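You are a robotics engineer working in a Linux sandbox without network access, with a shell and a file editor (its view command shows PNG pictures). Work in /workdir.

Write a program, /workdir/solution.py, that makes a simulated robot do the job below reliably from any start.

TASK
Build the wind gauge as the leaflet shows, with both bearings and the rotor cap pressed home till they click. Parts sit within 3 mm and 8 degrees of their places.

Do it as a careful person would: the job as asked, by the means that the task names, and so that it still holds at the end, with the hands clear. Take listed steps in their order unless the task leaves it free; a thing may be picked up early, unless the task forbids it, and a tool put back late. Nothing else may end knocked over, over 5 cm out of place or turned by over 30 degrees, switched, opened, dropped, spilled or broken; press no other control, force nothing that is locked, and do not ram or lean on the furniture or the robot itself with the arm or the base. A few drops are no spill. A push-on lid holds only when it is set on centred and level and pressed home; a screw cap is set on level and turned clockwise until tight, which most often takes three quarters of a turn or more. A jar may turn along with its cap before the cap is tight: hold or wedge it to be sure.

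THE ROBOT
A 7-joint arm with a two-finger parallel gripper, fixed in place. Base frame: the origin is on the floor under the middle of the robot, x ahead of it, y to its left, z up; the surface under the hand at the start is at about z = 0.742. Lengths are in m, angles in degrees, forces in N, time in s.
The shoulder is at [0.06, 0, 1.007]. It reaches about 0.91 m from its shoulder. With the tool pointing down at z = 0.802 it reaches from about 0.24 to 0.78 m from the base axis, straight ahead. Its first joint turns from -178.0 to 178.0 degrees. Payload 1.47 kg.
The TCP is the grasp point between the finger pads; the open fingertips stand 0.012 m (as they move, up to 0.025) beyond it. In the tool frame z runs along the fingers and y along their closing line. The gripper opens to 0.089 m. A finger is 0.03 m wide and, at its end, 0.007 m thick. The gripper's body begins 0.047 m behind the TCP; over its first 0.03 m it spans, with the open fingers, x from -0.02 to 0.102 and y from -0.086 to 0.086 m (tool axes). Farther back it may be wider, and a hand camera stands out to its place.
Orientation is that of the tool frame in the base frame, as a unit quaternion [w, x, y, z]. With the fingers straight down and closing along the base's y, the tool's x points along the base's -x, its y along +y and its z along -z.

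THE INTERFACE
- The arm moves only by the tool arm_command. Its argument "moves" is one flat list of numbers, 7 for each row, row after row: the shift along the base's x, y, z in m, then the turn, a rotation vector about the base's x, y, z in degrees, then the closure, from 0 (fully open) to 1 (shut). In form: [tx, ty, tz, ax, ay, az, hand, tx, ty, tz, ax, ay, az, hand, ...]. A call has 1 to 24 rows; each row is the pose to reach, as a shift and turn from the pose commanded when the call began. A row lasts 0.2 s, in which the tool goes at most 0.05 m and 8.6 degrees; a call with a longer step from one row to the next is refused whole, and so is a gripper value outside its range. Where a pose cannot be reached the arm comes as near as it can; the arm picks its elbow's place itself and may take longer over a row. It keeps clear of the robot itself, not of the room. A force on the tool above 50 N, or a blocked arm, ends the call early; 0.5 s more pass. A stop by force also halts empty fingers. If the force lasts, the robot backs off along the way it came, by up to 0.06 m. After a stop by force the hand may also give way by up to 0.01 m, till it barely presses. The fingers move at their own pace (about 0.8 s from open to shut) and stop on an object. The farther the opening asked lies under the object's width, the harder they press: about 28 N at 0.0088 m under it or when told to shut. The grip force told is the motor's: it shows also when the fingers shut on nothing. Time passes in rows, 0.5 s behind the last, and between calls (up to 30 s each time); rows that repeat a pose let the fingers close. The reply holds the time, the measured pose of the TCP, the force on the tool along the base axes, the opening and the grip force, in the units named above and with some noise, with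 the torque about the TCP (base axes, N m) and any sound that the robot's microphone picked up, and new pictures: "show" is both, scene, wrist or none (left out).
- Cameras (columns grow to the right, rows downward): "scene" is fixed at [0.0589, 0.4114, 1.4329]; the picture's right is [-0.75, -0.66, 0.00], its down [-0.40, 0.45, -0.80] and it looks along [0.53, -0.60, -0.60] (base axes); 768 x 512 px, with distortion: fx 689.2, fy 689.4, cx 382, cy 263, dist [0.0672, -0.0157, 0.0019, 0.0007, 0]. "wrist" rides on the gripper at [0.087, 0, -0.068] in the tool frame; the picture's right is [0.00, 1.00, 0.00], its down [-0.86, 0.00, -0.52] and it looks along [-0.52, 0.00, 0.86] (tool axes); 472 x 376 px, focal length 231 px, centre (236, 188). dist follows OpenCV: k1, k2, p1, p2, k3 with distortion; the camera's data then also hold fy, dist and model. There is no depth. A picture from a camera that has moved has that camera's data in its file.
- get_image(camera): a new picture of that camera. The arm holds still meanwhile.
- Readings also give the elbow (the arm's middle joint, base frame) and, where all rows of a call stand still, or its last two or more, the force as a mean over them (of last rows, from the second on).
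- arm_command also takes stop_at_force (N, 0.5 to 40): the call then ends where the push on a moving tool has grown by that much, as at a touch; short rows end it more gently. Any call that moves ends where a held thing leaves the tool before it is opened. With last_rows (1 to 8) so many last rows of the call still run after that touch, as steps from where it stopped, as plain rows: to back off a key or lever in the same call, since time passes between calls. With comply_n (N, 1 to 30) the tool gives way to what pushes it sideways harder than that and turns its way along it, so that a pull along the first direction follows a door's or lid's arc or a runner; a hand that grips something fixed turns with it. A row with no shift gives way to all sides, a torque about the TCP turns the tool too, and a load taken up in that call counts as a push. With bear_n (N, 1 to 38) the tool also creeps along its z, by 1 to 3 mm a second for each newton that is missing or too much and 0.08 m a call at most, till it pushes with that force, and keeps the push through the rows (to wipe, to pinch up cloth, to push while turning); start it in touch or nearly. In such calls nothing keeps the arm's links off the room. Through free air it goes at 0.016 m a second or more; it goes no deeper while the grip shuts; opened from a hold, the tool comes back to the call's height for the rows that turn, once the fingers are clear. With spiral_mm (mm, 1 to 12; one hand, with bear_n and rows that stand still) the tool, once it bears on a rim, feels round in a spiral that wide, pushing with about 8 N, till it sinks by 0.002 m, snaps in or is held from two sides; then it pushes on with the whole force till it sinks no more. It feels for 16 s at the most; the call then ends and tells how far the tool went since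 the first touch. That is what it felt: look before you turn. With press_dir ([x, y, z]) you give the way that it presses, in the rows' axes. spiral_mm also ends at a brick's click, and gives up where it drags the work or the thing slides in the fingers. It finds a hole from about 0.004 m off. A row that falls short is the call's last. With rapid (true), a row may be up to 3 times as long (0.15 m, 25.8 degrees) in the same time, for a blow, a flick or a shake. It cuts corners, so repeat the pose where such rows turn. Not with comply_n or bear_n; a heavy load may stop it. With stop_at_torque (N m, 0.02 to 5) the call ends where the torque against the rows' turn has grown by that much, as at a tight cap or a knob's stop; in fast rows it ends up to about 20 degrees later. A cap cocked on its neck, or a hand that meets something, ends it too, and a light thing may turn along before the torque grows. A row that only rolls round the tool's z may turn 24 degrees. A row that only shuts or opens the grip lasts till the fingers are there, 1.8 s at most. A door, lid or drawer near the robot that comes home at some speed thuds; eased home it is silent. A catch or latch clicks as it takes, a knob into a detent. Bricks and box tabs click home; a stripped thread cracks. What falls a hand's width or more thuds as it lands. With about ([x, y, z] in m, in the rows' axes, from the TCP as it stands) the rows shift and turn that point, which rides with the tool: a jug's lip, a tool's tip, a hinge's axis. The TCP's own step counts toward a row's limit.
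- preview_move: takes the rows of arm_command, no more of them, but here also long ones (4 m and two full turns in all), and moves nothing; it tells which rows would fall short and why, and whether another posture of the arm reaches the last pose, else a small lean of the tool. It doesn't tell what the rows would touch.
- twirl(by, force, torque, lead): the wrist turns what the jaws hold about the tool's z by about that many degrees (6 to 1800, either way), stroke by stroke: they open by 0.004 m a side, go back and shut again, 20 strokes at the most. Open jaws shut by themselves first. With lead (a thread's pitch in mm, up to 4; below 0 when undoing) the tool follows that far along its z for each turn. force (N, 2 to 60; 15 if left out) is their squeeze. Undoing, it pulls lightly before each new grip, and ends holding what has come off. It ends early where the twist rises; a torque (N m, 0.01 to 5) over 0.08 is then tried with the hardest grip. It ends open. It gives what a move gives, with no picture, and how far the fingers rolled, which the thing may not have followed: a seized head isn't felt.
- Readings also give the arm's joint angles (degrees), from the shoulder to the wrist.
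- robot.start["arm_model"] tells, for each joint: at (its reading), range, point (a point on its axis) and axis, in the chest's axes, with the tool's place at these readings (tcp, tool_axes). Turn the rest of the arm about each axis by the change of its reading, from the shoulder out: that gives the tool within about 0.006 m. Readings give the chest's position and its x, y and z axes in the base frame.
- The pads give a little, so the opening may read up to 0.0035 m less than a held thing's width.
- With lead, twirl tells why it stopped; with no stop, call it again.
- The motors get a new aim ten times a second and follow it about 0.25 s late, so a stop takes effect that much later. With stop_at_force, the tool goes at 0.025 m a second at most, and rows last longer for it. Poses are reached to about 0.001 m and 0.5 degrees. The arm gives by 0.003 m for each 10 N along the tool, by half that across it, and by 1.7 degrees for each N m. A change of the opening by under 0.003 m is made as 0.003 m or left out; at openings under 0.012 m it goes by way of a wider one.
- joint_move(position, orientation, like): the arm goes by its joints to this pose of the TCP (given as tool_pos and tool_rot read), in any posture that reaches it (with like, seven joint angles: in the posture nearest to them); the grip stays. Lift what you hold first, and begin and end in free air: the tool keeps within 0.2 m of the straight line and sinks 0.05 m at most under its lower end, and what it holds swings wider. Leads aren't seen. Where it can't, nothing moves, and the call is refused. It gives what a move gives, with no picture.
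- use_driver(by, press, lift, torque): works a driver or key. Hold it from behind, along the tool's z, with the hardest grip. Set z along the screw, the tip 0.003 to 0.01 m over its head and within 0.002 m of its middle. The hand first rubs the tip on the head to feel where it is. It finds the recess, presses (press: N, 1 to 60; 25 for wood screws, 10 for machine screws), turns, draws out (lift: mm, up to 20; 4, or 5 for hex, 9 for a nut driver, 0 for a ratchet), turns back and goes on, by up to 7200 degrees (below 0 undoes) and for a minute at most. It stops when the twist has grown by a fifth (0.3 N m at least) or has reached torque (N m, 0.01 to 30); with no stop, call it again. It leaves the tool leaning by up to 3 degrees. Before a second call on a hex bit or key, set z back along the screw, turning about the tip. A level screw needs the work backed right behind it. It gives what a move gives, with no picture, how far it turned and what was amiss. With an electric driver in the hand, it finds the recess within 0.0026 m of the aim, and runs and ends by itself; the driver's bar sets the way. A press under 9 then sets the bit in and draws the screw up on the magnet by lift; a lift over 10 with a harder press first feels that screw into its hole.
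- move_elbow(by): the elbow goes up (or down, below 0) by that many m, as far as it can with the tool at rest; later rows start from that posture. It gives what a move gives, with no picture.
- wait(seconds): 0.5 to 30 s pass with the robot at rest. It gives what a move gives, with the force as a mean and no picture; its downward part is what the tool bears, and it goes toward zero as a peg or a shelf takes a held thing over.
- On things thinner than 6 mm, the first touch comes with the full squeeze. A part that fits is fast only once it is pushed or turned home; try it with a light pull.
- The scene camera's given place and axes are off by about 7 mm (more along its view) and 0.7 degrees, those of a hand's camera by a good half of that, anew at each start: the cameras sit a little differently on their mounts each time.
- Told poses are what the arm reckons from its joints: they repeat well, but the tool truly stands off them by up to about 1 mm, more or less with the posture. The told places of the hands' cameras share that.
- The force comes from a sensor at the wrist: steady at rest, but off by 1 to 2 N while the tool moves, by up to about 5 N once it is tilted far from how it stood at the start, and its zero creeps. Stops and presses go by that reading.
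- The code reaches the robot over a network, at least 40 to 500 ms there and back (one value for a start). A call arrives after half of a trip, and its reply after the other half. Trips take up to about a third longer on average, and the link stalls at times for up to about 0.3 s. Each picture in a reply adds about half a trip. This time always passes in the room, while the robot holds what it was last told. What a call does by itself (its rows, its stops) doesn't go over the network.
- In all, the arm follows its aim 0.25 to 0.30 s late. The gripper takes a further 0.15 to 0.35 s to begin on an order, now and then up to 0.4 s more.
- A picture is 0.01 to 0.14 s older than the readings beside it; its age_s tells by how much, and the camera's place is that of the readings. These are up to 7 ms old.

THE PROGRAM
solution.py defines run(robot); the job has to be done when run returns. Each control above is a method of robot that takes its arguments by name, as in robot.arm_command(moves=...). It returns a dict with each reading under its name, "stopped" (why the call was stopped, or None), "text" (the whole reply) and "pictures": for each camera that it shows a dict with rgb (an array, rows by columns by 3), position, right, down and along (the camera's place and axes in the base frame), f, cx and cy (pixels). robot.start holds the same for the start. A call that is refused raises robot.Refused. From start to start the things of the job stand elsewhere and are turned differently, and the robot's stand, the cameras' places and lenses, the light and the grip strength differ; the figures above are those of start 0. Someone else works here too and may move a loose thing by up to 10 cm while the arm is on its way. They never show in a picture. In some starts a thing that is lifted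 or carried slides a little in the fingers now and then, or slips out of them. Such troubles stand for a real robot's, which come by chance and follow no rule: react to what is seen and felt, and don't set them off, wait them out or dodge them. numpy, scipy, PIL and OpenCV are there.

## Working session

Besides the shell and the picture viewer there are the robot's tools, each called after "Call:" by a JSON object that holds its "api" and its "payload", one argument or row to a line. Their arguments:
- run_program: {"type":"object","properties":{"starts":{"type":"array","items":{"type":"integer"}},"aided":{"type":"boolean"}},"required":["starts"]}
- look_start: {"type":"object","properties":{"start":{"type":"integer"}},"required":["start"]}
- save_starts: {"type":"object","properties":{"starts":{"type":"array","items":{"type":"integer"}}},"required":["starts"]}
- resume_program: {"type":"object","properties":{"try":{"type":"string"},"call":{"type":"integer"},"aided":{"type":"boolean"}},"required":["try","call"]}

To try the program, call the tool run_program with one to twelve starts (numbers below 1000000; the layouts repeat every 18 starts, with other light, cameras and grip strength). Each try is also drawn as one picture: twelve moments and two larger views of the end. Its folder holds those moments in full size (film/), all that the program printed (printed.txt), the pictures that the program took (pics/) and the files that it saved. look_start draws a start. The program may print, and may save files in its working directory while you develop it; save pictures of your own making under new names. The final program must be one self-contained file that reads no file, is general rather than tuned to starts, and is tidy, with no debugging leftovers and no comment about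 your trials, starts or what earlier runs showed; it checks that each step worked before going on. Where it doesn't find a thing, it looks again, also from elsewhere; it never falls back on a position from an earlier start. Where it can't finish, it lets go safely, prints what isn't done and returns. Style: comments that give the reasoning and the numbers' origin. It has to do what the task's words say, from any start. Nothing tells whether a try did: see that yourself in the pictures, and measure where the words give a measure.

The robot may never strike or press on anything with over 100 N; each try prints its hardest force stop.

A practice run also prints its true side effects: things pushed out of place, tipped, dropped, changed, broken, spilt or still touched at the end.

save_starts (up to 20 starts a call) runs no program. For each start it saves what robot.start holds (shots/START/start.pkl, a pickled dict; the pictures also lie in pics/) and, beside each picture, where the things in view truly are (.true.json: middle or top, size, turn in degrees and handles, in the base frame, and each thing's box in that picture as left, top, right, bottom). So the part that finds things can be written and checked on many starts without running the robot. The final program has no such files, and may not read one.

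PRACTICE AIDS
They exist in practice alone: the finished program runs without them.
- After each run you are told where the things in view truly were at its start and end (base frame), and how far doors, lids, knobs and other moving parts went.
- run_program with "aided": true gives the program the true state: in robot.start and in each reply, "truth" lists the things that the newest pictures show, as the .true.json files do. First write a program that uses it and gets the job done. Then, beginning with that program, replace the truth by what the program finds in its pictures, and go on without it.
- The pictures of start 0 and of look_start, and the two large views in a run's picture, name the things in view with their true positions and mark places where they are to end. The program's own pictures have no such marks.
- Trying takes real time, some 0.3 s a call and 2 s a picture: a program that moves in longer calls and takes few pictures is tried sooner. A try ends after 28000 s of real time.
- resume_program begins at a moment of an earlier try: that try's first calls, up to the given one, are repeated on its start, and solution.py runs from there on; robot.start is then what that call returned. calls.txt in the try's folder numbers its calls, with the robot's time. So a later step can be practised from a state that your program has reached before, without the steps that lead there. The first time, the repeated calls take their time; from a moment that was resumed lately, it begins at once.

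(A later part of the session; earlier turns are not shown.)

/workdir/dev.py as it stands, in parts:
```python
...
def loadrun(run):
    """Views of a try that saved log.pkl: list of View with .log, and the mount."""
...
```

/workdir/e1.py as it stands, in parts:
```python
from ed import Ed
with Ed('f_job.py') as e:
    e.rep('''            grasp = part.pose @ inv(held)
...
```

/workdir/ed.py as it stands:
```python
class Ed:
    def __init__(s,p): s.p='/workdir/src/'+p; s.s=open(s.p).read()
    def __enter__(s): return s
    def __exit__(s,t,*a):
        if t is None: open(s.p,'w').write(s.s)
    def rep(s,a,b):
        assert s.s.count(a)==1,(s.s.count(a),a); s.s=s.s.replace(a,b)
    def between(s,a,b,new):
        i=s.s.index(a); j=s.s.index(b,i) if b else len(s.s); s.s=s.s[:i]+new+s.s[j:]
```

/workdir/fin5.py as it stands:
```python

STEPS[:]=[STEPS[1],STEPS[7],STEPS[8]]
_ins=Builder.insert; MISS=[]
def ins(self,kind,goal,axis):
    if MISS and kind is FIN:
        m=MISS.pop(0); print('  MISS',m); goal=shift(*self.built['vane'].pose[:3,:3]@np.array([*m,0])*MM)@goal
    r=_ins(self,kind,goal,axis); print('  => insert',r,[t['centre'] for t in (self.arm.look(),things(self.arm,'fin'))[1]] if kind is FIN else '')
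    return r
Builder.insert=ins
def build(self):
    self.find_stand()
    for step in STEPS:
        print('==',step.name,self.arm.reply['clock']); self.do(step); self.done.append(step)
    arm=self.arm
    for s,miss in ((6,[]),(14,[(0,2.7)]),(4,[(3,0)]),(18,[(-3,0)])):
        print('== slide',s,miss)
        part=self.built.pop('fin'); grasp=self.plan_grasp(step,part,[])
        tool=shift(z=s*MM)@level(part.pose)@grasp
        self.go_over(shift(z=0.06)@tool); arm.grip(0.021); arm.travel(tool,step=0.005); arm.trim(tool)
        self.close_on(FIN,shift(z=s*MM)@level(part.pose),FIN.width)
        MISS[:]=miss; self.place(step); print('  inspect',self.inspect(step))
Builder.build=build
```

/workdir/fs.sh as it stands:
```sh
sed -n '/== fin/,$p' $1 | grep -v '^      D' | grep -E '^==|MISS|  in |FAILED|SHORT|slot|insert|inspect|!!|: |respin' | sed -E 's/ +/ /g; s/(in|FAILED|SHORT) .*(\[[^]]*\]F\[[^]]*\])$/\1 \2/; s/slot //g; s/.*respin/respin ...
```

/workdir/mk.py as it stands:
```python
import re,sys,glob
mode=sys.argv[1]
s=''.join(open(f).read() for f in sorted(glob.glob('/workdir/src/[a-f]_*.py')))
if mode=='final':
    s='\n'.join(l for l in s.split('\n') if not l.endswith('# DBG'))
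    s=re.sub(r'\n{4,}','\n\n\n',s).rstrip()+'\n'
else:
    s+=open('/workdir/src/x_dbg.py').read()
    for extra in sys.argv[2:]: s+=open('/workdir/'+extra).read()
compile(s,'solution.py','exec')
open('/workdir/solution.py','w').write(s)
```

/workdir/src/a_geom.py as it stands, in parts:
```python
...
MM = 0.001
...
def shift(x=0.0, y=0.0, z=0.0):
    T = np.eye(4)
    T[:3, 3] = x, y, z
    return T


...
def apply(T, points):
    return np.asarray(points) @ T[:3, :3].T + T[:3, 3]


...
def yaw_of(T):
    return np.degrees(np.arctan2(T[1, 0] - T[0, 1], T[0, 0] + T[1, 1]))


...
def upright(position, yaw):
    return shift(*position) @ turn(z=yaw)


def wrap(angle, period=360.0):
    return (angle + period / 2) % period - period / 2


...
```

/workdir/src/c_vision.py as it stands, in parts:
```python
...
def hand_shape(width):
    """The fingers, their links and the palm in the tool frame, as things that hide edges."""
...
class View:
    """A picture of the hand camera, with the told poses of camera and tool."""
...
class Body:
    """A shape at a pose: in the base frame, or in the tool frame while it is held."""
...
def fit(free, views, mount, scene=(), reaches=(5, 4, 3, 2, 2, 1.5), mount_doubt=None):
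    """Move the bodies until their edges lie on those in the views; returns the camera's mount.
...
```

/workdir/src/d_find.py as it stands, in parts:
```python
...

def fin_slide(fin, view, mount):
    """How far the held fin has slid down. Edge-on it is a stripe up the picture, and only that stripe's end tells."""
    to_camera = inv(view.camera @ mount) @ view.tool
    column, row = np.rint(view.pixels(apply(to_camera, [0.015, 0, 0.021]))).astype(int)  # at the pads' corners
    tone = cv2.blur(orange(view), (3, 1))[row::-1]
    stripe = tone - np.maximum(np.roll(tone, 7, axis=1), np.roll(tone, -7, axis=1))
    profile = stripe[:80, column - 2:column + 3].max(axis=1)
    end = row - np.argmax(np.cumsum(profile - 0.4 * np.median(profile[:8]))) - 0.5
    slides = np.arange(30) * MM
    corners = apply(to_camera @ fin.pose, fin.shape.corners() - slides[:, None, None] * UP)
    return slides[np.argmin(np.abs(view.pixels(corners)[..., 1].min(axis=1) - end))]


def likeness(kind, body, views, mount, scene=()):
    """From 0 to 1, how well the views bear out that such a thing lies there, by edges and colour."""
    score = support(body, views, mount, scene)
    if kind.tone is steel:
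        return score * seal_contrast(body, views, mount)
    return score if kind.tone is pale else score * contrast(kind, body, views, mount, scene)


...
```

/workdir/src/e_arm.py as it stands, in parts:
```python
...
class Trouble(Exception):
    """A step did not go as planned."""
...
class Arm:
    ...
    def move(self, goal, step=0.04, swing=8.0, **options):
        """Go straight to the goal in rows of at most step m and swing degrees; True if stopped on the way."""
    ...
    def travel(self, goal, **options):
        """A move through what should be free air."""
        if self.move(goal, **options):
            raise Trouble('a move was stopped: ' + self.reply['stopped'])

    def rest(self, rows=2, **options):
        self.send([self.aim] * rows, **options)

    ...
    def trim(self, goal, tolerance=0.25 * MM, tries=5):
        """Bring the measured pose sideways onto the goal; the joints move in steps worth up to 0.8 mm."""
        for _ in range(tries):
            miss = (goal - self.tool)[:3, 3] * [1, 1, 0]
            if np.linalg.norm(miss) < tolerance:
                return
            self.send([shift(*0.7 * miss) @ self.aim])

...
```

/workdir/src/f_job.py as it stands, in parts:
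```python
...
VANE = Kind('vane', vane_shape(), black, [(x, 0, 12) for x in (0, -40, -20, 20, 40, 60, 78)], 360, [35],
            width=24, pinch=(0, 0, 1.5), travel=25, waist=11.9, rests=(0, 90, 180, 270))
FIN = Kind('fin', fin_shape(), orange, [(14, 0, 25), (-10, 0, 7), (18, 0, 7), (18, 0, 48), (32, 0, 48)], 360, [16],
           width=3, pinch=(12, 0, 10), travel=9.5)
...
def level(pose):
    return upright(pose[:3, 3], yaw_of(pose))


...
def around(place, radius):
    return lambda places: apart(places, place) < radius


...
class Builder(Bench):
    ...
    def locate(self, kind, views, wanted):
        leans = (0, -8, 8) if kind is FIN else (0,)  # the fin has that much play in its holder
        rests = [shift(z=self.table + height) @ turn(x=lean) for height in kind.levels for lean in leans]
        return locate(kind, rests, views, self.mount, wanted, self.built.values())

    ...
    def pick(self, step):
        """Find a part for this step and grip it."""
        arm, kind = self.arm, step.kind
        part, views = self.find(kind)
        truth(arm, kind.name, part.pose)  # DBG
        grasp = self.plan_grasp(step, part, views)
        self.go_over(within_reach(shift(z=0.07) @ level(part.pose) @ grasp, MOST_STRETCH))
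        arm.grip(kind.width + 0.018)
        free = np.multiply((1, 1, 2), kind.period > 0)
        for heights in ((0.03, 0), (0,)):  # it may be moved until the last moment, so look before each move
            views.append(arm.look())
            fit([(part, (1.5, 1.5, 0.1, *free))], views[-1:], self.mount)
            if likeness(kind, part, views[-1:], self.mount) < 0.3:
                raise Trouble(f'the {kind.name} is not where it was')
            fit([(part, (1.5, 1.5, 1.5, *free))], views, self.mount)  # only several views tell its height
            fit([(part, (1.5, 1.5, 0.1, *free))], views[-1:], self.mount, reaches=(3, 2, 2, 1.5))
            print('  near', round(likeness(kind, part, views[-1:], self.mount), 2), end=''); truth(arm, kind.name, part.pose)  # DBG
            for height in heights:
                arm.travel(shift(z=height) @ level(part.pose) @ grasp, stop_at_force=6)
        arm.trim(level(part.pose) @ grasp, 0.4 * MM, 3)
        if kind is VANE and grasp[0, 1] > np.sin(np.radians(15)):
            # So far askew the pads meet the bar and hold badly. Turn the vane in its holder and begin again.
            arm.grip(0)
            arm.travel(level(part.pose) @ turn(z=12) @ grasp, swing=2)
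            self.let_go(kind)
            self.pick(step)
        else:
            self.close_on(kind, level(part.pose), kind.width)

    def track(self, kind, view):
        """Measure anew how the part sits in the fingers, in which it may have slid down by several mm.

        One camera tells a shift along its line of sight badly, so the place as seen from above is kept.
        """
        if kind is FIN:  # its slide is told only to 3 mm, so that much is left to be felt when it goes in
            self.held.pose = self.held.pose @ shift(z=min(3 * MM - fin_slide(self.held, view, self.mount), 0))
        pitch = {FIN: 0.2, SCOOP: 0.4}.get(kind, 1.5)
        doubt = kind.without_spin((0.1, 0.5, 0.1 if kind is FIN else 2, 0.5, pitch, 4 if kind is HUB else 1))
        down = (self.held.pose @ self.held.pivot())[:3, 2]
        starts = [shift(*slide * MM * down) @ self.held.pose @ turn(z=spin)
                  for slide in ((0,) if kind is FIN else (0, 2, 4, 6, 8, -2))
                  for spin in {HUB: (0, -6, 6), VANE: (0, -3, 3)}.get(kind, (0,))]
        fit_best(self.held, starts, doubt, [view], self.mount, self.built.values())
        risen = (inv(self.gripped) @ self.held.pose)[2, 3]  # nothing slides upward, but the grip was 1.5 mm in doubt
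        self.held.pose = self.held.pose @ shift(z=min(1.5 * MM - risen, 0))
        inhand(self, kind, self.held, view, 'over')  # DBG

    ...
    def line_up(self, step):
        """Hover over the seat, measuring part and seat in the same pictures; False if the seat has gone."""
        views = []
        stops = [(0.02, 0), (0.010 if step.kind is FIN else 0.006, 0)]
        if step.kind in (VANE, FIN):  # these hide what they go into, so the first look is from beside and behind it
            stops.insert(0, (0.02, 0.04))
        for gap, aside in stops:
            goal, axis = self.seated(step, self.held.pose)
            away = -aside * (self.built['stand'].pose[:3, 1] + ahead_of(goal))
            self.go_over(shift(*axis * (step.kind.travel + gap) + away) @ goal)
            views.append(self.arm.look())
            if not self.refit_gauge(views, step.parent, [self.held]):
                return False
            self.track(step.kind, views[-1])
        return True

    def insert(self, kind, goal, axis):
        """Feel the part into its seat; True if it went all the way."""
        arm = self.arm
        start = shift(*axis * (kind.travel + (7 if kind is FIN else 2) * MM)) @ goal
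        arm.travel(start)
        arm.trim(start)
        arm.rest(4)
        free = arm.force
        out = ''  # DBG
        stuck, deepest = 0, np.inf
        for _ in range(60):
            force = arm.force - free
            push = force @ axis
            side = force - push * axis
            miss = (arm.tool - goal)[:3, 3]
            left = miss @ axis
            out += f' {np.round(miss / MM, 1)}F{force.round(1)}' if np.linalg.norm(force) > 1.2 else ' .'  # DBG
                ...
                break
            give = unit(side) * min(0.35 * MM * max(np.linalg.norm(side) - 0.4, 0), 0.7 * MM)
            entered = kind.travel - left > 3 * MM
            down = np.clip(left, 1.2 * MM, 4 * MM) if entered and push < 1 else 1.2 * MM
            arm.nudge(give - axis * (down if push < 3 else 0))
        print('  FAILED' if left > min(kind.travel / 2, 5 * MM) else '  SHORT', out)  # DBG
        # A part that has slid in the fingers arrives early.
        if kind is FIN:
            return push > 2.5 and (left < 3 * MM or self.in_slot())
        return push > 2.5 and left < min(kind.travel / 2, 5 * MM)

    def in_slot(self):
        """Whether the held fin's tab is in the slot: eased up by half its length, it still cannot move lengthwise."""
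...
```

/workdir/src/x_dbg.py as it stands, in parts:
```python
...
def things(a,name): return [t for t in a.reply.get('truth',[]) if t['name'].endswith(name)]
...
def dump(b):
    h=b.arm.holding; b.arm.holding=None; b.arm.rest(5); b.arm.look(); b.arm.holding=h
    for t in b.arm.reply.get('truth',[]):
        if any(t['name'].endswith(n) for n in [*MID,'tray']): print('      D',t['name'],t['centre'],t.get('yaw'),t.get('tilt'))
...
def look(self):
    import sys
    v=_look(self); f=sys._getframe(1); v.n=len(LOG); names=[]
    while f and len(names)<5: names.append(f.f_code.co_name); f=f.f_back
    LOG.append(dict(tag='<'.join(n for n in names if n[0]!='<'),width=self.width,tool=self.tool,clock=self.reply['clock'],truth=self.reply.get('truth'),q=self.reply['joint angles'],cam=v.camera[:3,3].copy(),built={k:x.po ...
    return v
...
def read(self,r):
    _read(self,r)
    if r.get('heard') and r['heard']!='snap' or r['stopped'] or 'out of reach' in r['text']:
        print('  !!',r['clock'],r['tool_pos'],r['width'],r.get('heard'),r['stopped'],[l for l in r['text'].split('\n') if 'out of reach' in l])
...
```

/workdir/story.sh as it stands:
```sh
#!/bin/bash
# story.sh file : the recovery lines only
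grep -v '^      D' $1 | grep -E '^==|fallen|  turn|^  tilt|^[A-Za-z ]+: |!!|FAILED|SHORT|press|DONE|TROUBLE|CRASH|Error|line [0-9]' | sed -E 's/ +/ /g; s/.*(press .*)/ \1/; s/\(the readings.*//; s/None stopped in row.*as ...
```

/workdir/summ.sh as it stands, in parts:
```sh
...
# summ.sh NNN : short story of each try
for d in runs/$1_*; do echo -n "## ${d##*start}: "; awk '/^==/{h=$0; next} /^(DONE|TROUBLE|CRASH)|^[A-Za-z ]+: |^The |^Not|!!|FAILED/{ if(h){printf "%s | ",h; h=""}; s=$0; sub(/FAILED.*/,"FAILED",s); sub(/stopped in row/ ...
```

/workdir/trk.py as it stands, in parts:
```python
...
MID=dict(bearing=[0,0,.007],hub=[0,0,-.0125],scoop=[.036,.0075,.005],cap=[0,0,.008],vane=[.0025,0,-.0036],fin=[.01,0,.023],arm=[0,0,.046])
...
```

```bash
cd /workdir && sed -n '/== vane [0-9]/,/== slide 6/p' runs/046_start331/printed.txt | grep -v '^      D'| sed -E 's/ +/ /g' | cut -c1-600; echo; sed -n '/== slide 14/,/== slide 4/p' runs/046_start327/printed.txt | grep -v 'slot'| sed -E 's/ +/ /g; s/best \[[^]]*\] \[[^]]*\]//; s/FAILED.*/FAILED/' | cut -c1-130 | head -32
```

```text
== vane 152.9
 places [0.78, 0.47, 0.34, 0.3]
 found [0.85, 0.09] T tilt 2 err [ 0.3 -0.1 -0.4] 0.2
 grasp 12 51 [0.64, 0.493] [0.041, 0.054]
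 near 0.89 T tilt 2 err [ 0. 0.1 -0.3] 0.1
 near 0.92 T tilt 2 err [ 0. 0.1 -0.2] 0.1
 T tilt 1 err [ 0.4 0.1 -1.2] 0.1
 stand 0.83 1 [0.3 0.5] best [-0.3 -0. 0. ] [ 0.1 -0.6 -0.1] 0.97 T tilt 1 err [ 0.5 1.1 -1.1] -0.4
 stand 0.82 1 [-0. -0.1] best [-0.1 -0. 0.2] [0. 0.2 0.1] 0.99 T tilt 0 err [-0.3 0.7 -1.1] -0.3
 stand 0.82 1 [-0. -0.1] best [-0.2 0.1 0.3] [ 0. 0.1 -0. ] 0.99 T tilt 0 err [ 0.4 0.5 -1.4] -0.2
 in . . . . . . . . . . . . . [ 0.3 -0.5 -1.7]F[-0.4 0.4 2.1] [ 0.3 -0.5 -1.7]F[-0.7 0.4 4.6]
 => insert True 
 stand 0.84 2 [-0.2 0. ] best [ 0.5 -0.6 -0.5] [-0.4 -0.8 0.1] 0.76 result [ 0.6 0.7 -0.9][ 1.4 -0.6 0.1] 0.76 T tilt 0 err [ 0.3 -0.1 -0.9] 0.2
== fin 268.9
 places [0.76, 0.24, 0.19, 0.18]
 found [0.79, 0.35, 0.24, 0.21, 0.15] T tilt 0 err [-0.4 0.5 -0.3] 0.0
 grasp 0 15 [0.637, 0.594] [0.025, 0.064]
 near 0.84 T tilt 0 err [0.6 0.9 0.3] -0.1
 near 0.97 T tilt 0 err [0.8 2.1 0.6] 0.5
 T tilt 0 err [1.3 2.8 1. ] -0.5
 stand 0.77 0 [-0.8 0.3] vane 0.85 1 [-0.3 0.5] best [ 0. -0.3 0. ] [-0.1 -0. -0.1] 0.75 T tilt 2 err [ 1.2 3.4 -4.5] 0.3
 stand 0.76 0 [-0.7 0.3] vane 0.85 1 [-0. -0.2] best [ 0. -0. 0.] [-0.3 0. 0.1] 0.65 T tilt 1 err [ 0.3 3.2 -7.1] -0.4
 stand 0.78 0 [-0.5 0.3] vane 0.85 1 [-0. -0.] best [0. 0. 0.] [-0.2 0. 0. ] 0.62 T tilt 2 err [ 0.5 3.2 -7.6] -0.6
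 SHORT . . . . . . . . . . . . . . [-0.1 0.9 -2.7]F[0.2 1.4 1.6] [-0.4 1.5 -4.7]F[0.1 1.5 0.7] . . .
 => insert False [[0.643, -0.378, 0.887]]
 stand 0.8 1 [-0.9 -0.1] vane 0.84 1 [-0.3 -0.1] best [ 0. -0.3 0. ] [-0. 0. -0.1] 0.66 T tilt 2 err [ 0.9 3. -7.4] -0.5
 stand 0.8 1 [0. 0.] vane 0.84 1 [0. 0.2] best [-0. -0.1 -0. ] [-0.1 0. 0. ] 0.56 T tilt 2 err [ 0.9 2.3 -8.2] -0.2
 stand 0.8 1 [0.1 0. ] vane 0.84 1 [ 0. -0.] best [0. 0.1 0. ] [-0.1 0. 0.2] 0.73 T tilt 2 err [ 1.4 2.9 -7.8] -0.4
 in . . . . . . . . . . . . . . . [ 0.3 1. -4. ]F[0.5 0.9 1.6] [ 1.2 1. -4.4]F[0.1 1.9 3.2]
 => insert True [[0.644, -0.379, 0.892]]
 stand 0.74 2 [0.7 0.4] vane 0.73 2 [-0.2 -0.2] best [-0.7 -0.2 -0.1] [ 1.1 -1.4 -0.1] 0.75 result [-0.3 0.5 1.1][2.6 2.7 1. ] 0.77 T tilt 9 err [ 0.5 3.2 -1.2] 1.1
== slide 6 []

== slide 14 [(0, 2.7)]
 grasp 180 -6 [0.612, 0.62] [0.058, 0.058]
 T tilt 3 err [ 0.6 1.4 14.1] 0.2
 stand 0.81 0 [ 0.3 -0.3] vane 0.39 1 [1.6 0.1]  0.58 respin vane 2.0 0.59
 stand 0.79 0 [ 0.2 -0. ] vane 0.96 1 [ 0.4 -0.4]  0.85 T tilt 2 err [0.1 3.4 7.1] -0.2
 stand 0.75 1 [0.6 0. ] vane 0.91 2 [ 0.1 -0.1]  0.88 T tilt 2 err [0.4 3.9 7.2] -0.4
 stand 0.79 2 [ 0.3 -0. ] vane 0.9 3 [-0. -0.1]  0.93 T tilt 2 err [-0.3 3.8 6.5] -0.7
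 MISS (0, 2.7)
 FAILED
  0.79 respin vane -0.9 0.79
 stand 0.88 0 [ 0.1 -0.1] vane 0.97 1 [-0. 0.1]  0.89 T tilt 2 err [0.3 3.5 7.2] 0.0
 stand 0.82 1 [-0. -0.] vane 0.93 2 [-0.1 -0.1]  0.93 T tilt 2 err [0.2 4.1 7.1] -0.1
 stand 0.74 2 [0.2 0.1] vane 0.93 3 [ 0.2 -0.1]  0.85 T tilt 2 err [0. 4. 6.8] -0.0
 FAILED
 stand 0.9 0 [0.2 0. ] vane 0.96 1 [-0.1 0.7]  0.93 T tilt 2 err [-0.1 4.3 7.2] -0.1
 stand 0.8 1 [0.4 0. ] vane 0.91 2 [ 0. -0.1]  0.87 T tilt 1 err [-0. 4.2 6.8] 0.0
 stand 0.83 2 [-0.2 -0. ] vane 0.95 3 [-0. -0.]  0.85 T tilt 2 err [0.2 4.2 6.7] -0.3
 FAILED
 stand 0.88 0 [ 0.6 -0.1] vane 0.96 1 [ 0.1 -0.5]  0.96 T tilt 2 err [0. 4.3 6.1] 0.4
 stand 0.85 1 [0.3 0.1] vane 0.93 2 [ 0.2 -0.2]  0.87 T tilt 3 err [-0.4 3.9 6.8] -0.0
 stand 0.8 2 [-0.1 -0. ] vane 0.94 3 [-0.1 0. ]  0.84 T tilt 3 err [0.1 3.4 6.3] -0.4
 FAILED
 stand 0.82 0 [ 0.3 -0. ] vane 0.96 1 [-0. 0.2]  0.94 T tilt 3 err [0.1 3.4 7.1] -0.7
 stand 0.83 1 [ 0.3 -0. ] vane 0.89 2 [-0. -0.1]  0.87 T tilt 3 err [-0.3 3.6 7.3] -0.6
 stand 0.83 2 [-0.1 -0. ] vane 0.87 3 [-0.1 -0. ]  0.82 T tilt 3 err [-0.1 3.3 6.2] -0.4
 FAILED
 stand 0.85 0 [ 0.3 -0.1] vane 0.97 1 [ 0.4 -0. ]  0.93 T tilt 3 err [-0.2 3.9 6.8] -0.8
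 stand 0.78 1 [-0.2 -0.1] vane 0.85 2 [-0.1 0. ]  0.87 T tilt 2 err [-0.5 3.4 7.1] 0.2
 stand 0.83 2 [-0.1 0. ] vane 0.89 3 [ 0.1 -0. ]  0.81 T tilt 3 err [-0.6 3.6 6.9] -0.4
 FAILED
 stand 0.87 0 [ 0.3 -0.1] vane 0.97 1 [-0.4 0.3]  0.98 T tilt 3 err [-0.5 3.4 6.8] -0.2
 stand 0.84 1 [-0.2 -0.2] vane 0.86 2 [0.1 0.1]  0.91 T tilt 2 err [0.1 3.9 6.5] -0.4
```

```bash
cd /workdir && cat > t.py <<'EOF'
exec(open('trk.py').read().split("if __name__")[0])
if not os.path.exists('finpick.pkl'):
    D=[]
    for d in sorted(glob.glob('runs/0*')):
        if not os.path.exists(d+'/log.pkl') or int(d[5:8])<19: continue
        L=pickle.load(open(d+'/log.pkl','rb'))[0]
        ii=[i for i,l in enumerate(L) if l.get('kind')=='fin' and l.get('truth') and l['what']=='grip']
        if not ii: continue
        vs,m=loadrun(d); i=ii[0]; vv=vs[i-4:i]
        if not ('look_twice' in vv[0].log['tag'] and 'look_twice' in vv[1].log['tag']): continue
        t=[t for t in vv[-1].log['truth'] if t['name'].endswith('fin')][0]
        tb=vv[0].log['built']['stand'][2,3]
        f=locate(FIN,[shift(z=tb+.016)],vv[:2],m,around(np.array(t['centre']),0.03))
        D.append((d[5:],[v.__dict__|{'hand':v.log['width']} for v in vv],m,f[0][1].pose,t))
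    pickle.dump(D,open('finpick.pkl','wb'))
D=pickle.load(open('finpick.pkl','rb'))
def mk(dd):
    v=View.__new__(View); v.__dict__.update(dd); v.hand=hand_shape(dd['hand']); return v
def old(part,vv,m):
    free=(1,1,2)
    for k in (3,4):
        views=vv[:k]
        fit([(part, (1.5, 1.5, 0.1, *free))], views[-1:], m)
        fit([(part, (1.5, 1.5, 1.5, *free))], views, m)
        fit([(part, (1.5, 1.5, 0.1, *free))], views[-1:], m, reaches=(3, 2, 2, 1.5))
def new(part,vv,m):
    near=(0,1.5,0,1,0,2)
    for k in (3,4):
        views=vv[:k]
        fit([(part, near)], views[-1:], m)
        fit([(part, (1.5, 1.5, 1.5, 1,1,2))], views, m)
        fit([(part, near)], views[-1:], m, reaches=(3, 2, 2, 1.5))
def new2(part,vv,m):
    near=(0,1.5,0,1,0,2)
    for k in (3,4):
        views=vv[:k]
        fit([(part, near)], views[-1:], m)
        fit([(part, near)], views, m)
        fit([(part, near)], views[-1:], m, reaches=(3, 2, 2, 1.5))
for name,fn in (('found',lambda *a:0),('old',old),('new',new),('new2',new2)):
    E=[]
    for d,vv,m,p,t in D:
        part=Body(FIN.shape,p.copy()); fn(part,[mk(v) for v in vv],m)
        lp=level(part.pose)
        E.append([*(lp[:3,:3].T@(apply(lp,MID['fin'])-t['centre'])*1000),wrap(yaw_of(lp)-t['yaw'])])
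    E=np.array(E); print(name,len(E),'mean',E.mean(0).round(2),'sd',E.std(0).round(2),'max',np.abs(E).max(0).round(2))
EOF
python3 t.py
```

```text
found 42 mean [-0.25 -0.13 -0.4  -0.03] sd [0.57 0.51 0.53 0.4 ] max [1.55 1.28 1.59 1.33]
old 42 mean [-0.09 -0.02 -0.15  0.08] sd [1.07 0.42 0.96 0.39] max [3.04 1.   3.69 1.01]
new 42 mean [-0.12 -0.02 -0.16  0.09] sd [1.09 0.42 0.97 0.39] max [2.71 1.01 3.77 1.02]
new2 42 mean [-0.25 -0.02 -0.41  0.08] sd [0.57 0.42 0.53 0.39] max [1.55 1.01 1.59 0.96]
```

```bash
cd /workdir && cat > /tmp/e.py <<'EOF'
from ed import Ed
with Ed('d_find.py') as e:
    e.between('def fin_slide(','def likeness(','')
with Ed('f_job.py') as e:
    e.between("        free = np.multiply((1, 1, 2), kind.period > 0)","            print('  near'",'''        doubt = np.r_[1.5, 1.5, 1.5, np.multiply((1, 1, 2), kind.period > 0)]
        if kind is FIN:  # from here on it is seen edge-on, which tells nothing of its place within its plane
            doubt *= (0, 1, 0, 1, 0, 1)
        sideways = doubt * (1, 1, 0.07, 1, 1, 1)  # only several views tell a height
        for heights in ((0.03, 0), (0,)):  # it may be moved until the last moment, so look before each move
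            views.append(arm.look())
            fit([(part, sideways)], views[-1:], self.mount)
            if likeness(kind, part, views[-1:], self.mount) < 0.3:
                raise Trouble(f'the {kind.name} is not where it was')
            fit([(part, doubt)], views, self.mount)
            fit([(part, sideways)], views[-1:], self.mount, reaches=(3, 2, 2, 1.5))
''')
    e.rep('''so the place as seen from above is kept.
        """
        if kind is FIN:  # its slide is told only to 3 mm, so that much is left to be felt when it goes in
            self.held.pose = self.held.pose @ shift(z=min(3 * MM - fin_slide(self.held, view, self.mount), 0))
''','''so the place as seen from above is kept.
        The fin is seen edge-on, where a slide looks like a shift along it; its depth is felt when it goes in.
        """
''')
    e.rep('''        stops = [(0.02, 0), (0.010 if step.kind is FIN else 0.006, 0)]
        if step.kind in (VANE, FIN):  # these hide what they go into, so the first look is from beside and behind it
            stops.insert(0, (0.02, 0.04))
''','''        stops = [(0.03, 0), (0.022, 0)] if step.kind is FIN else [(0.02, 0), (0.006, 0)]  # the fin may hang 20 mm low
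        if step.kind in (VANE, FIN):  # these hide what they go into, so the first look is from beside and behind it
            stops.insert(0, (stops[0][0], 0.04))
''')
    e.between("        start = shift(*axis * (kind.travel + (7","        out = ''",'''        start = shift(*axis * (kind.travel + (20 if kind is FIN else 2) * MM)) @ goal
        arm.travel(start)
        arm.trim(start)
        arm.rest(4)
        free = arm.force
        if kind is FIN:
            start = shift(*axis * (kind.travel + 4 * MM)) @ goal
            if not arm.move(start, step=0.7 * MM, stop_at_force=2):
                arm.trim(start)
''')
    e.rep('''        return push > 2.5 and (left < 3 * MM or self.in_slot())''','''        return push > 2.5 and (left < 4 * MM or self.in_slot())''')
EOF
PYTHONPATH=. python3 /tmp/e.py; sed -n '/def insert/,/def release/p' src/f_job.py
python3 - <<'EOF'
s=open('/workdir/fin5.py').read()
s=s.replace("        part=self.built.pop('fin');","        t=things(arm,'fin')[0]; self.built['fin'].pose=upright(t['centre'],t['yaw'])@shift(*-np.array(MID['fin']))\n        part=self.built.pop('fin');")
open('/workdir/fin5.py','w').write(s)
EOF
python3 mk.py debug fin5.py
```

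```text
    def insert(self, kind, goal, axis):
        """Feel the part into its seat; True if it went all the way."""
        arm = self.arm
        start = shift(*axis * (kind.travel + (20 if kind is FIN else 2) * MM)) @ goal
        arm.travel(start)
        arm.trim(start)
        arm.rest(4)
        free = arm.force
        if kind is FIN:
            start = shift(*axis * (kind.travel + 4 * MM)) @ goal
            if not arm.move(start, step=0.7 * MM, stop_at_force=2):
                arm.trim(start)
        out = ''  # DBG
        stuck, deepest = 0, np.inf
        for _ in range(60):
            force = arm.force - free
            push = force @ axis
            side = force - push * axis
            miss = (arm.tool - goal)[:3, 3]
            left = miss @ axis
            out += f' {np.round(miss / MM, 1)}F{force.round(1)}' if np.linalg.norm(force) > 1.2 else ' .'  # DBG
            if push > 3 and left < 1.5 * MM:
                print('  in', out)  # DBG
                return True
            stuck += push > 2.5
            if left < deepest - 0.3 * MM:
                stuck, deepest = 0, left
            if stuck > 4 or left < -8 * MM:
                break
            give = unit(side) * min(0.35 * MM * max(np.linalg.norm(side) - 0.4, 0), 0.7 * MM)
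            entered = kind.travel - left > 3 * MM
            down = np.clip(left, 1.2 * MM, 4 * MM) if entered and push < 1 else 1.2 * MM
            arm.nudge(give - axis * (down if push < 3 else 0))
        print('  FAILED' if left > min(kind.travel / 2, 5 * MM) else '  SHORT', out)  # DBG
        # A part that has slid in the fingers arrives early.
        if kind is FIN:
            return push > 2.5 and (left < 4 * MM or self.in_slot())
        return push > 2.5 and left < min(kind.travel / 2, 5 * MM)

    def in_slot(self):
        """Whether the held fin's tab is in the slot: eased up by half its length, it still cannot move lengthwise."""
        arm, seated = self.arm, self.arm.aim
        along = (seated @ self.held.pose)[:3, 0]
        arm.travel(shift(z=FIN.travel / 2) @ seated)
        arm.rest(3)
        free = arm.force
        for _ in range(7):  # slot and bearing leave about 2 mm of play
            arm.nudge(-0.7 * MM * along)
            print('  slot', (arm.force - free).round(1), end='')  # DBG
            if (arm.force - free) @ along > 1.3:
                arm.travel(seated, step=0.002)
                return True
        return False

    def place(self, step):
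        arm, kind = self.arm, step.kind
        arm.travel(shift(z=0.04) @ arm.aim, step=0.006)
        # The chamfers catch 1.2 mm. What the pictures leave most in doubt is the place along the line of sight.
        pecks = (0, 0), (0, 0), (0, 0), (-1.3, 0), (1.3, 0), (0, 1.3), (0, -1.3), (-2.6, 0), (2.6, 0)
        for count, (ahead, across) in enumerate(pecks):
            if count == 2:  # two misses: the seat may not be where it is thought to be
                self.find_gauge_again()
            if not self.line_up(step):
                self.find_gauge_again()
                continue
            goal, axis = self.seated(step, self.held.pose)
            offset = (ahead * ahead_of(goal) + across * np.cross(ahead_of(goal), UP)) * MM
            if self.insert(kind, shift(*offset) @ goal, axis):
                self.release(kind)
                return
        raise Trouble(f'the {step.name} does not go in')

    def release(self, kind):
```

Call:
{"api": "run_program", "payload": {
  "starts": [325,327,331],
  "aided": true
}}

```text
start 325: the program ran to its end; ended at 953 s after 465 calls; force stops 0; side effects: none; picture: runs/047_start325/film.png
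truly, at the start (base frame, m): wind gauge arm middle [0.649, -0.178, 0.789], turned -98.0 degrees; rotor hub middle [0.723, 0.185, 0.782], turned -98.0 degrees; wind scoop middle [0.743, 0.091, 0.768], turned -98.0 degrees; wind scoop middle [0.669, 0.101, 0.768], turned -98.0 degrees; wind scoop middle [0.595, 0.111, 0.768], turned -98.0 degrees; wind vane middle [0.633, -0.457, 0.775], turned -90.0 degrees; tail fin middle [0.558, -0.439, 0.783], turned -91.0 degrees; sealed bearing middle [0.488, -0.418, 0.754], turned -91.0 degrees; sealed bearing middle [0.487, -0.493, 0.754], turned -91.0 degrees; rotor cap middle [0.624, 0.198, 0.755], turned -98.0 degrees
truly, at the end (base frame, m): wind gauge arm middle [0.649, -0.178, 0.789], turned -98.0 degrees; rotor hub middle [0.723, 0.185, 0.782], turned -98.0 degrees; wind scoop middle [0.743, 0.091, 0.768], turned -98.0 degrees; wind scoop middle [0.669, 0.101, 0.768], turned -98.0 degrees; wind scoop middle [0.595, 0.111, 0.768], turned -98.0 degrees; wind vane middle [0.634, -0.29, 0.842], turned -99.0 degrees; tail fin middle [0.623, -0.361, 0.884], turned -98.0 degrees; sealed bearing middle [0.488, -0.418, 0.754], turned -91.0 degrees; sealed bearing middle [0.635, -0.287, 0.837], turned -83.0 degrees; rotor cap middle [0.624, 0.198, 0.755], turned -98.0 degrees
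                                                                                                                                                                                                                                                                                                                                                                                                                                                                                                                                                                                                                                                                                                                                                                                                                                                                                                                                                                                                                                                                                                                                                                                                                                                                                                                                                                                                                                                                                                                                                                                                                                                                                                                                                                                                                                                                                                                                                                                                                                                                                                                                                                                                                                                                                                                                                                                                                                                                                                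                                                                                                  .

start 327: the program ran to its end; ended at 775 s after 457 calls; force stops 0; side effects: none; picture: runs/047_start327/film.png
truly, at the start (base frame, m): wind gauge arm middle [0.656, -0.17, 0.78], turned -92.0 degrees; rotor hub middle [0.691, 0.199, 0.773], turned -92.0 degrees; wind scoop middle [0.721, 0.107, 0.759], turned -92.0 degrees; wind scoop middle [0.646, 0.109, 0.759], turned -92.0 degrees; wind scoop middle [0.571, 0.111, 0.759], turned -92.0 degrees; wind vane middle [0.681, -0.471, 0.766], turned -96.0 degrees; tail fin middle [0.609, -0.445, 0.774], turned -96.0 degrees; sealed bearing middle [0.541, -0.418, 0.745], turned -96.0 degrees; sealed bearing middle [0.533, -0.492, 0.745], turned -96.0 degrees; rotor cap middle [0.591, 0.202, 0.746], turned -92.0 degrees; rotor parts tray middle [0.639, 0.13, 0.751], turned -92.0 degrees
truly, at the end (base frame, m): wind gauge arm middle [0.656, -0.17, 0.78], turned -92.0 degrees; rotor hub middle [0.691, 0.199, 0.773], turned -92.0 degrees; wind scoop middle [0.721, 0.107, 0.759], turned -92.0 degrees; wind scoop middle [0.646, 0.109, 0.759], turned -92.0 degrees; wind scoop middle [0.571, 0.111, 0.759], turned -92.0 degrees; wind vane middle [0.652, -0.283, 0.833], turned -94.0 degrees; tail fin middle [0.647, -0.354, 0.875], turned -95.0 degrees; sealed bearing middle [0.541, -0.418, 0.745], turned -96.0 degrees; sealed bearing middle [0.653, -0.28, 0.828], turned -90.0 degrees; rotor cap middle [0.591, 0.202, 0.746], turned -92.0 degrees
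                                                                                                                                                                                                                                                                                                                                                                                                                                                                                                                                                                                                                                                                                                                                                                                                                                                                                                                                                                                                                                                                                                                                                                                                                                                                                                                                                                                                                                                                                                                                                                                                                                                                                                                                                                                                                                                                                                                                                                                                                                                                                                                                                                                                                                                                                                                                                                                                                                                                                                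                                                                                                  .

start 331: the program ran to its end; ended at 956 s after 572 calls; force stops 0; side effects: none; picture: runs/047_start331/film.png
truly, at the start (base frame, m): wind gauge arm middle [0.653, -0.196, 0.791], turned -93.0 degrees; rotor hub middle [0.697, 0.173, 0.784], turned -93.0 degrees; wind scoop middle [0.725, 0.08, 0.77], turned -93.0 degrees; wind scoop middle [0.65, 0.084, 0.77], turned -93.0 degrees; wind scoop middle [0.575, 0.088, 0.77], turned -93.0 degrees; wind vane middle [0.682, -0.529, 0.776], turned -104.0 degrees; tail fin middle [0.614, -0.494, 0.784], turned -104.0 degrees; sealed bearing middle [0.551, -0.458, 0.756], turned -104.0 degrees; sealed bearing middle [0.532, -0.531, 0.756], turned -104.0 degrees; rotor cap middle [0.597, 0.178, 0.757], turned -93.0 degrees; rotor parts tray middle [0.643, 0.105, 0.762], turned -93.0 degrees
truly, at the end (base frame, m): wind gauge arm middle [0.653, -0.196, 0.791], turned -93.0 degrees; rotor hub middle [0.697, 0.173, 0.784], turned -93.0 degrees; wind scoop middle [0.725, 0.08, 0.77], turned -93.0 degrees; wind scoop middle [0.65, 0.084, 0.77], turned -93.0 degrees; wind scoop middle [0.575, 0.088, 0.77], turned -93.0 degrees; wind vane middle [0.648, -0.308, 0.844], turned -89.0 degrees; tail fin middle [0.648, -0.38, 0.885], turned -89.0 degrees; sealed bearing middle [0.55, -0.458, 0.756], turned -104.0 degrees; sealed bearing middle [0.648, -0.305, 0.839], turned 23.0 degrees; rotor cap middle [0.597, 0.178, 0.757], turned -93.0 degrees
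                                                                                                                                                                                                                                                                                                                                                                                                                                                                                                                                                                                                                                                                                                                                                                                                                                                                                                                                                                                                                                                                                                                                                                                                                                                                                                                                                                                                                                                                                                                                                                                                                                                                                                                                                                                                                                                                                                                                                                                                                                                                                                                                                                                                                                                                                                                                                                                                                                                                                                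                                                                                                  .
```

```bash
cd /workdir; for s in 325 327 331; do echo "### $s"; bash fs.sh runs/047_start$s/printed.txt | sed -E 's/(\[[-0-9. ]+\] ){3,}(\[[-0-9. ]+\] =>)/… \2/g'; done
```

```text
### 325
== fin 294.0| in [-0.4 -0.7 -2. ]F[-0.7 -0.5 3.8]| => insert True [[0.624, -0.36, 0.885]]
== slide 6 []| SHORT [ 0.2 -1.6 3.4]F[-0.2 -0.8 4.2]| => insert True [[0.626, -0.361, 0.884]]| inspect True
== slide 14 [(0, 2.7)]|respin vane 0.9 0.86| MISS (0, 2.7)| !! 633.7 [0.628, -0.3586, 0.9208] 0.0032 None stopped in row 15: the force on the tool changed by as much as was asked; the commanded pose now lies on the row's line, as far along as the tool got []| FAILED [-0.5 -0.1 21.4]F[ 0.4 -0.1 3.6]| … [ 0. -0.3 -0.1] => insert False [[0.629, -0.355, 0.896]]|respin vane -0.8 0.84| FAILED [-0.7 -0.8 13. ]F[-0.3 -1. 4.2]| [-0.1 -0.4 0.1] [-0.5 -1.8 0.8] => insert True [[0.625, -0.362, 0.883]]| inspect True
== slide 4 [(3, 0)]| MISS (3, 0)| in [0.5 1.3 1.5]F[-0.4 0.8 4.6]| => insert True [[0.625, -0.361, 0.884]]| inspect True
== slide 18 [(-3, 0)]| MISS (-3, 0)| !! 862.7 [0.6241, -0.3544, 0.9254] 0.0032 None stopped in row 9: the force on the tool changed by as much as was asked; the commanded pose now lies on the row's line, as far along as the tool got []| FAILED [-0.4 0.7 25.8]F[ 0.1 -0.3 3.6]| … [-0.1 -0. -0. ] => insert False [[0.625, -0.351, 0.896]]| !! 899.6 [0.6228, -0.3587, 0.9237] 0.0032 None stopped in row 11: the force on the tool changed by as much as was asked; the commanded pose now lies on the row's line, as far along as the tool got []| FAILED [-0.8 -1.2 15.7]F[-0.5 -0.4 3.3]| [ 0.1 0.4 -0.1] [-0.4 -1.1 0.3] [-0.4 -1.2 0.3] => insert True [[0.623, -0.361, 0.884]]| inspect True|
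### 327
== fin 267.5| in [ 0.2 -1.2 -2. ]F[-0.6 -0.2 4. ]| => insert True [[0.65, -0.353, 0.876]]
== slide 6 []| FAILED [-1.3 -0.4 13. ]F[ 0.1 -0.4 3.6]| … [ 0. 0.1 -0.1] => insert False [[0.648, -0.348, 0.887]]| SHORT [-0.6 -2.5 2.3]F[ 0.2 -0.4 3.8]| => insert True [[0.646, -0.354, 0.874]]| inspect True
== slide 14 [(0, 2.7)]|respin vane 1.8 0.61| MISS (0, 2.7)| !! 566.4 [0.6495, -0.3526, 0.911] 0.0027 None stopped in row 16: the force on the tool changed by as much as was asked; the commanded pose now lies on the row's line, as far along as the tool got []| FAILED [ 0.4 -0.2 20.5]F[ 0.1 -0.2 3.5]| … [ 0.1 -0.1 0.1] => insert False [[0.651, -0.347, 0.887]]|respin vane -0.2 0.78| !! 634.4 [0.6461, -0.3521, 0.9138] 0.0031 None stopped in row 12: the force on the tool changed by as much as was asked; the commanded pose now lies on the row's line, as far along as the tool got []| FAILED [-0.6 -2.8 13.5]F[ 0.1 -0.2 3.1]| [ 0. -0.2 0.1] [-0.1 -1.4 0.5] => insert True [[0.647, -0.354, 0.875]]| inspect True
== slide 4 [(3, 0)]| MISS (3, 0)| in [-0.3 0.2 0.6]F[-0.2 -0.5 3.3]| => insert True [[0.647, -0.355, 0.874]]| inspect True
== slide 18 [(-3, 0)]| !! 767.7 [0.6479, -0.3532, 0.9461] 0.0 None stopped in row 7: the held thing left the tool; the commanded pose is now the measured one []|Stopped: the part slipped out of the fingers.|
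### 331
== fin 460.2| SHORT [-0. -1. 1.9]F[ 0.2 -0.7 3.1]| => insert True [[0.644, -0.379, 0.886]]
== slide 6 []| SHORT [ 0.8 -2.5 3.4]F[ 0.5 -0. 3.4]| => insert True [[0.645, -0.38, 0.885]]| inspect True
== slide 14 [(0, 2.7)]| MISS (0, 2.7)| !! 678.7 [0.6463, -0.3767, 0.922] 0.0032 None stopped in row 17: the force on the tool changed by as much as was asked; the commanded pose now lies on the row's line, as far along as the tool got []| FAILED [-0.5 0.1 20.1]F[-0.1 -0.3 3.6]| … [ 0.4 -0.3 -0.2] => insert False [[0.647, -0.373, 0.898]]| !! 716.5 [0.6433, -0.3784, 0.9206] 0.0032 None stopped in row 18: the force on the tool changed by as much as was asked; the commanded pose now lies on the row's line, as far along as the tool got []| FAILED [ 0.3 -1.5 11.3]F[ 0.2 -0.6 3.7]| … [-0.3 -2.7 0.4] => insert True [[0.645, -0.38, 0.885]]| inspect True
== slide 4 [(3, 0)]| MISS (3, 0)| in [1. 0.2 1. ]F[ 0.6 -0.2 4. ]| => insert True [[0.647, -0.38, 0.885]]| inspect True
== slide 18 [(-3, 0)]| MISS (-3, 0)| !! 871.2 [0.6467, -0.374, 0.9262] 0.0032 None stopped in row 10: the force on the tool changed by as much as was asked; the commanded pose now lies on the row's line, as far along as the tool got []| FAILED [-0.3 0.2 25.2]F[-0.1 -0.6 4. ]| … [-0.2 0.1 -0.2] => insert False [[0.647, -0.371, 0.897]]| !! 906.3 [0.6455, -0.3778, 0.9254] 0.0032 None stopped in row 11: the force on the tool changed by as much as was asked; the commanded pose now lies on the row's line, as far along as the tool got []| FAILED [ 0. -2.1 14.8]F[ 0.2 -0.9 3.3]| … [ 0.3 -2.4 0.7] => insert True [[0.648, -0.38, 0.885]]| inspect True|
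```

```bash
cd /workdir && ./story.sh runs/047_start331/printed.txt 300 | head -3; for s in 325 327; do sed -n '/== slide 14/,/== slide 4/p' runs/047_start$s/printed.txt | grep -v 'slot\|!!'| sed -E 's/ +/ /g; s/best \[[^]]*\] \[[^]]*\]//; s/FAILED.*/FAILED/' | cut -c1-130 | grep -B2 respin; done
```

```text
== vane bearing 65.7| !! 98.0 [0.5271, -0.5257, 0.8918] 0.0 None stopped in row 2: the held thing left the tool; the commanded pose is now the measured one []|vane bearing: the part slipped out of the fingers.| stand 0.85 1 [ 1.8 -0.3] f0.83, 0.18 f0.83, 0.13 T tilt 0 err [ 0.4 0.4 -0.4]| tilt 179 [ 0.335 -0.107 0.011]| turn 7 30 [ -0. 0. -40.] [-5. 0. 19.] 1| turn weight 0.48| stand 0.57 4 [-1. -0.4] f0.83, 0.25 f0.83, 0.08 T tilt 0 err [-0.4 0.3 -0.6]| tilt 0 [-0.002 -0.179 0.007]| press [-0. 1. 18.] ['snap'] [-0.2 1. -2.9]
== vane 356.0
== fin 460.2| SHORT [-0. -1. 1.9]F[ 0.2 -0.7 3.1]
 grasp 180 -6 [0.599, 0.607] [0.057, 0.058]
 T tilt 3 err [-0.5 -0. 14. ] 0.0
 stand 0.63 0 [ 0.1 -0.8] vane 0.31 1 [1.7 0.1]  0.84 respin vane 0.9 0.86
--
 MISS (0, 2.7)
 FAILED
  0.84 respin vane -0.8 0.84
 grasp 180 -6 [0.611, 0.618] [0.056, 0.058]
 T tilt 3 err [-0.3 -1. 14. ] -0.0
 stand 0.78 0 [ 0.4 -0.3] vane 0.38 1 [1.8 0.5]  0.6 respin vane 1.8 0.61
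--
 MISS (0, 2.7)
 FAILED
  0.78 respin vane -0.2 0.78
```

```bash
cd /workdir && python3 mk.py final && cp solution.py final_v4.py && awk 'length>120' solution.py; rm -rf src_old8; cp -r src src_old8; sed -i "s/    print('.\\\\n'\*3+' '\*3000+'.')/    print('.\\\\n'*3+' '*3000+'.')/" src/x_dbg.py; python3 mk.py debug
```

```text
(no output)
```

Call:
{"api": "run_program", "payload": {
  "starts": [336,337,338,339,340,341,342,343,344,345,346,347],
  "aided": true
}}

```text
start 336: the program ran to its end; ended at 934 s after 533 calls; force stops 0; side effects: none; picture: runs/048_start336/film.png
truly, at the start (base frame, m): wind gauge arm middle [0.684, 0.004, 0.781], turned -91.0 degrees; rotor hub middle [0.713, 0.373, 0.774], turned -91.0 degrees; wind scoop middle [0.745, 0.282, 0.76], turned -91.0 degrees; wind scoop middle [0.67, 0.283, 0.76], turned -91.0 degrees; wind scoop middle [0.595, 0.284, 0.76], turned -91.0 degrees; wind vane middle [0.687, -0.278, 0.767], turned -78.0 degrees; tail fin middle [0.61, -0.277, 0.775], turned -78.0 degrees; sealed bearing middle [0.538, -0.271, 0.746], turned -78.0 degrees; sealed bearing middle [0.553, -0.344, 0.746], turned -78.0 degrees; rotor cap middle [0.614, 0.375, 0.747], turned -91.0 degrees
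truly, at the end (base frame, m): wind gauge arm middle [0.684, 0.004, 0.781], turned -91.0 degrees; rotor hub middle [0.685, 0.114, 0.841], turned -91.0 degrees; wind scoop middle [0.693, 0.063, 0.858], turned -91.0 degrees; wind scoop middle [0.639, 0.133, 0.858], turned 149.0 degrees; wind scoop middle [0.725, 0.145, 0.858], turned 29.0 degrees; wind vane middle [0.682, -0.109, 0.834], turned -91.0 degrees; tail fin middle [0.682, -0.181, 0.876], turned -91.0 degrees; sealed bearing middle [0.682, -0.106, 0.829], turned -73.0 degrees; rotor cap middle [0.685, 0.114, 0.873], turned -159.0 degrees
                                                                                                                                                                                                                                                                                                                                                                                                                                                                                                                                                                                                                                                                                                                                                                                                                                                                                                                                                                                                                                                                                                                                                                                                                                                                                                                                                                                                                                                                                                                                                                                                                                                                                                                                                                                                                                                                 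                                                                                                                                                                                                                                                                                                                                                                                                                                                                                                                                                                                                                                                                                                                                 .

start 337: the program ran to its end; ended at 1006 s after 540 calls; force stops 0; side effects: none; picture: runs/048_start337/film.png
truly, at the start (base frame, m): wind gauge arm middle [0.701, 0.07, 0.788], turned -75.0 degrees; rotor hub middle [0.631, 0.434, 0.781], turned -75.0 degrees; wind scoop middle [0.686, 0.355, 0.767], turned -75.0 degrees; wind scoop middle [0.613, 0.336, 0.767], turned -75.0 degrees; wind scoop middle [0.541, 0.317, 0.767], turned -75.0 degrees; wind vane middle [0.8, -0.206, 0.774], turned -82.0 degrees; tail fin middle [0.724, -0.199, 0.781], turned -82.0 degrees; sealed bearing middle [0.652, -0.19, 0.753], turned -82.0 degrees; sealed bearing middle [0.663, -0.264, 0.753], turned -82.0 degrees; rotor cap middle [0.534, 0.409, 0.754], turned -75.0 degrees; rotor parts tray middle [0.601, 0.354, 0.759], turned -75.0 degrees
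truly, at the end (base frame, m): wind gauge arm middle [0.701, 0.07, 0.788], turned -75.0 degrees; rotor hub middle [0.673, 0.176, 0.848], turned -73.0 degrees; wind scoop middle [0.694, 0.131, 0.865], turned -73.0 degrees; wind scoop middle [0.622, 0.18, 0.865], turned 167.0 degrees; wind scoop middle [0.701, 0.218, 0.865], turned 47.0 degrees; wind vane middle [0.729, -0.039, 0.841], turned -75.0 degrees; tail fin middle [0.748, -0.108, 0.882], turned -75.0 degrees; sealed bearing middle [0.728, -0.036, 0.836], turned -67.0 degrees; sealed bearing middle [0.673, 0.177, 0.836], turned -42.0 degrees; rotor cap middle [0.673, 0.176, 0.879], turned -145.0 degrees
                                                                                                                                                                                                                                                                                                                                                                                                                                                                                                                                                                                                                                                                                                                                                                                                                                                                                                                                                                                                                                                                                                                                                                                                                                                                                                                                                                                                                                                                                                                                                                                                                                                                                                                                                                                                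                                                                                                                                                                                                                                                                                                                                                                                                                                                                                                                                                                                                                                                                                                                                                                                                  .

start 338: the program ran to its end; ended at 1260 s after 616 calls; force stops 0; side effects: none; picture: runs/048_start338/film.png
truly, at the start (base frame, m): wind gauge arm middle [0.687, -0.178, 0.79], turned -95.0 degrees; rotor hub middle [0.743, 0.189, 0.784], turned -95.0 degrees; wind scoop middle [0.768, 0.096, 0.769], turned -95.0 degrees; wind scoop middle [0.693, 0.102, 0.769], turned -95.0 degrees; wind scoop middle [0.618, 0.108, 0.769], turned -95.0 degrees; wind vane middle [0.686, -0.503, 0.776], turned -111.0 degrees; tail fin middle [0.623, -0.459, 0.784], turned -112.0 degrees; sealed bearing middle [0.565, -0.415, 0.755], turned -112.0 degrees; sealed bearing middle [0.538, -0.485, 0.755], turned -112.0 degrees; rotor cap middle [0.643, 0.197, 0.756], turned -95.0 degrees; rotor parts tray middle [0.687, 0.124, 0.761], turned -95.0 degrees
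truly, at the end (base frame, m): wind gauge arm middle [0.687, -0.178, 0.79], turned -95.0 degrees; rotor hub middle [0.696, -0.068, 0.851], turned -94.0 degrees; wind scoop middle [0.699, -0.118, 0.867], turned -94.0 degrees; wind scoop middle [0.65, -0.046, 0.867], turned 145.0 degrees; wind scoop middle [0.738, -0.039, 0.867], turned 26.0 degrees; wind vane middle [0.677, -0.29, 0.844], turned -96.0 degrees; tail fin middle [0.67, -0.361, 0.885], turned -96.0 degrees; sealed bearing middle [0.677, -0.287, 0.838], turned -89.0 degrees; rotor cap middle [0.696, -0.068, 0.882], turned -179.0 degrees
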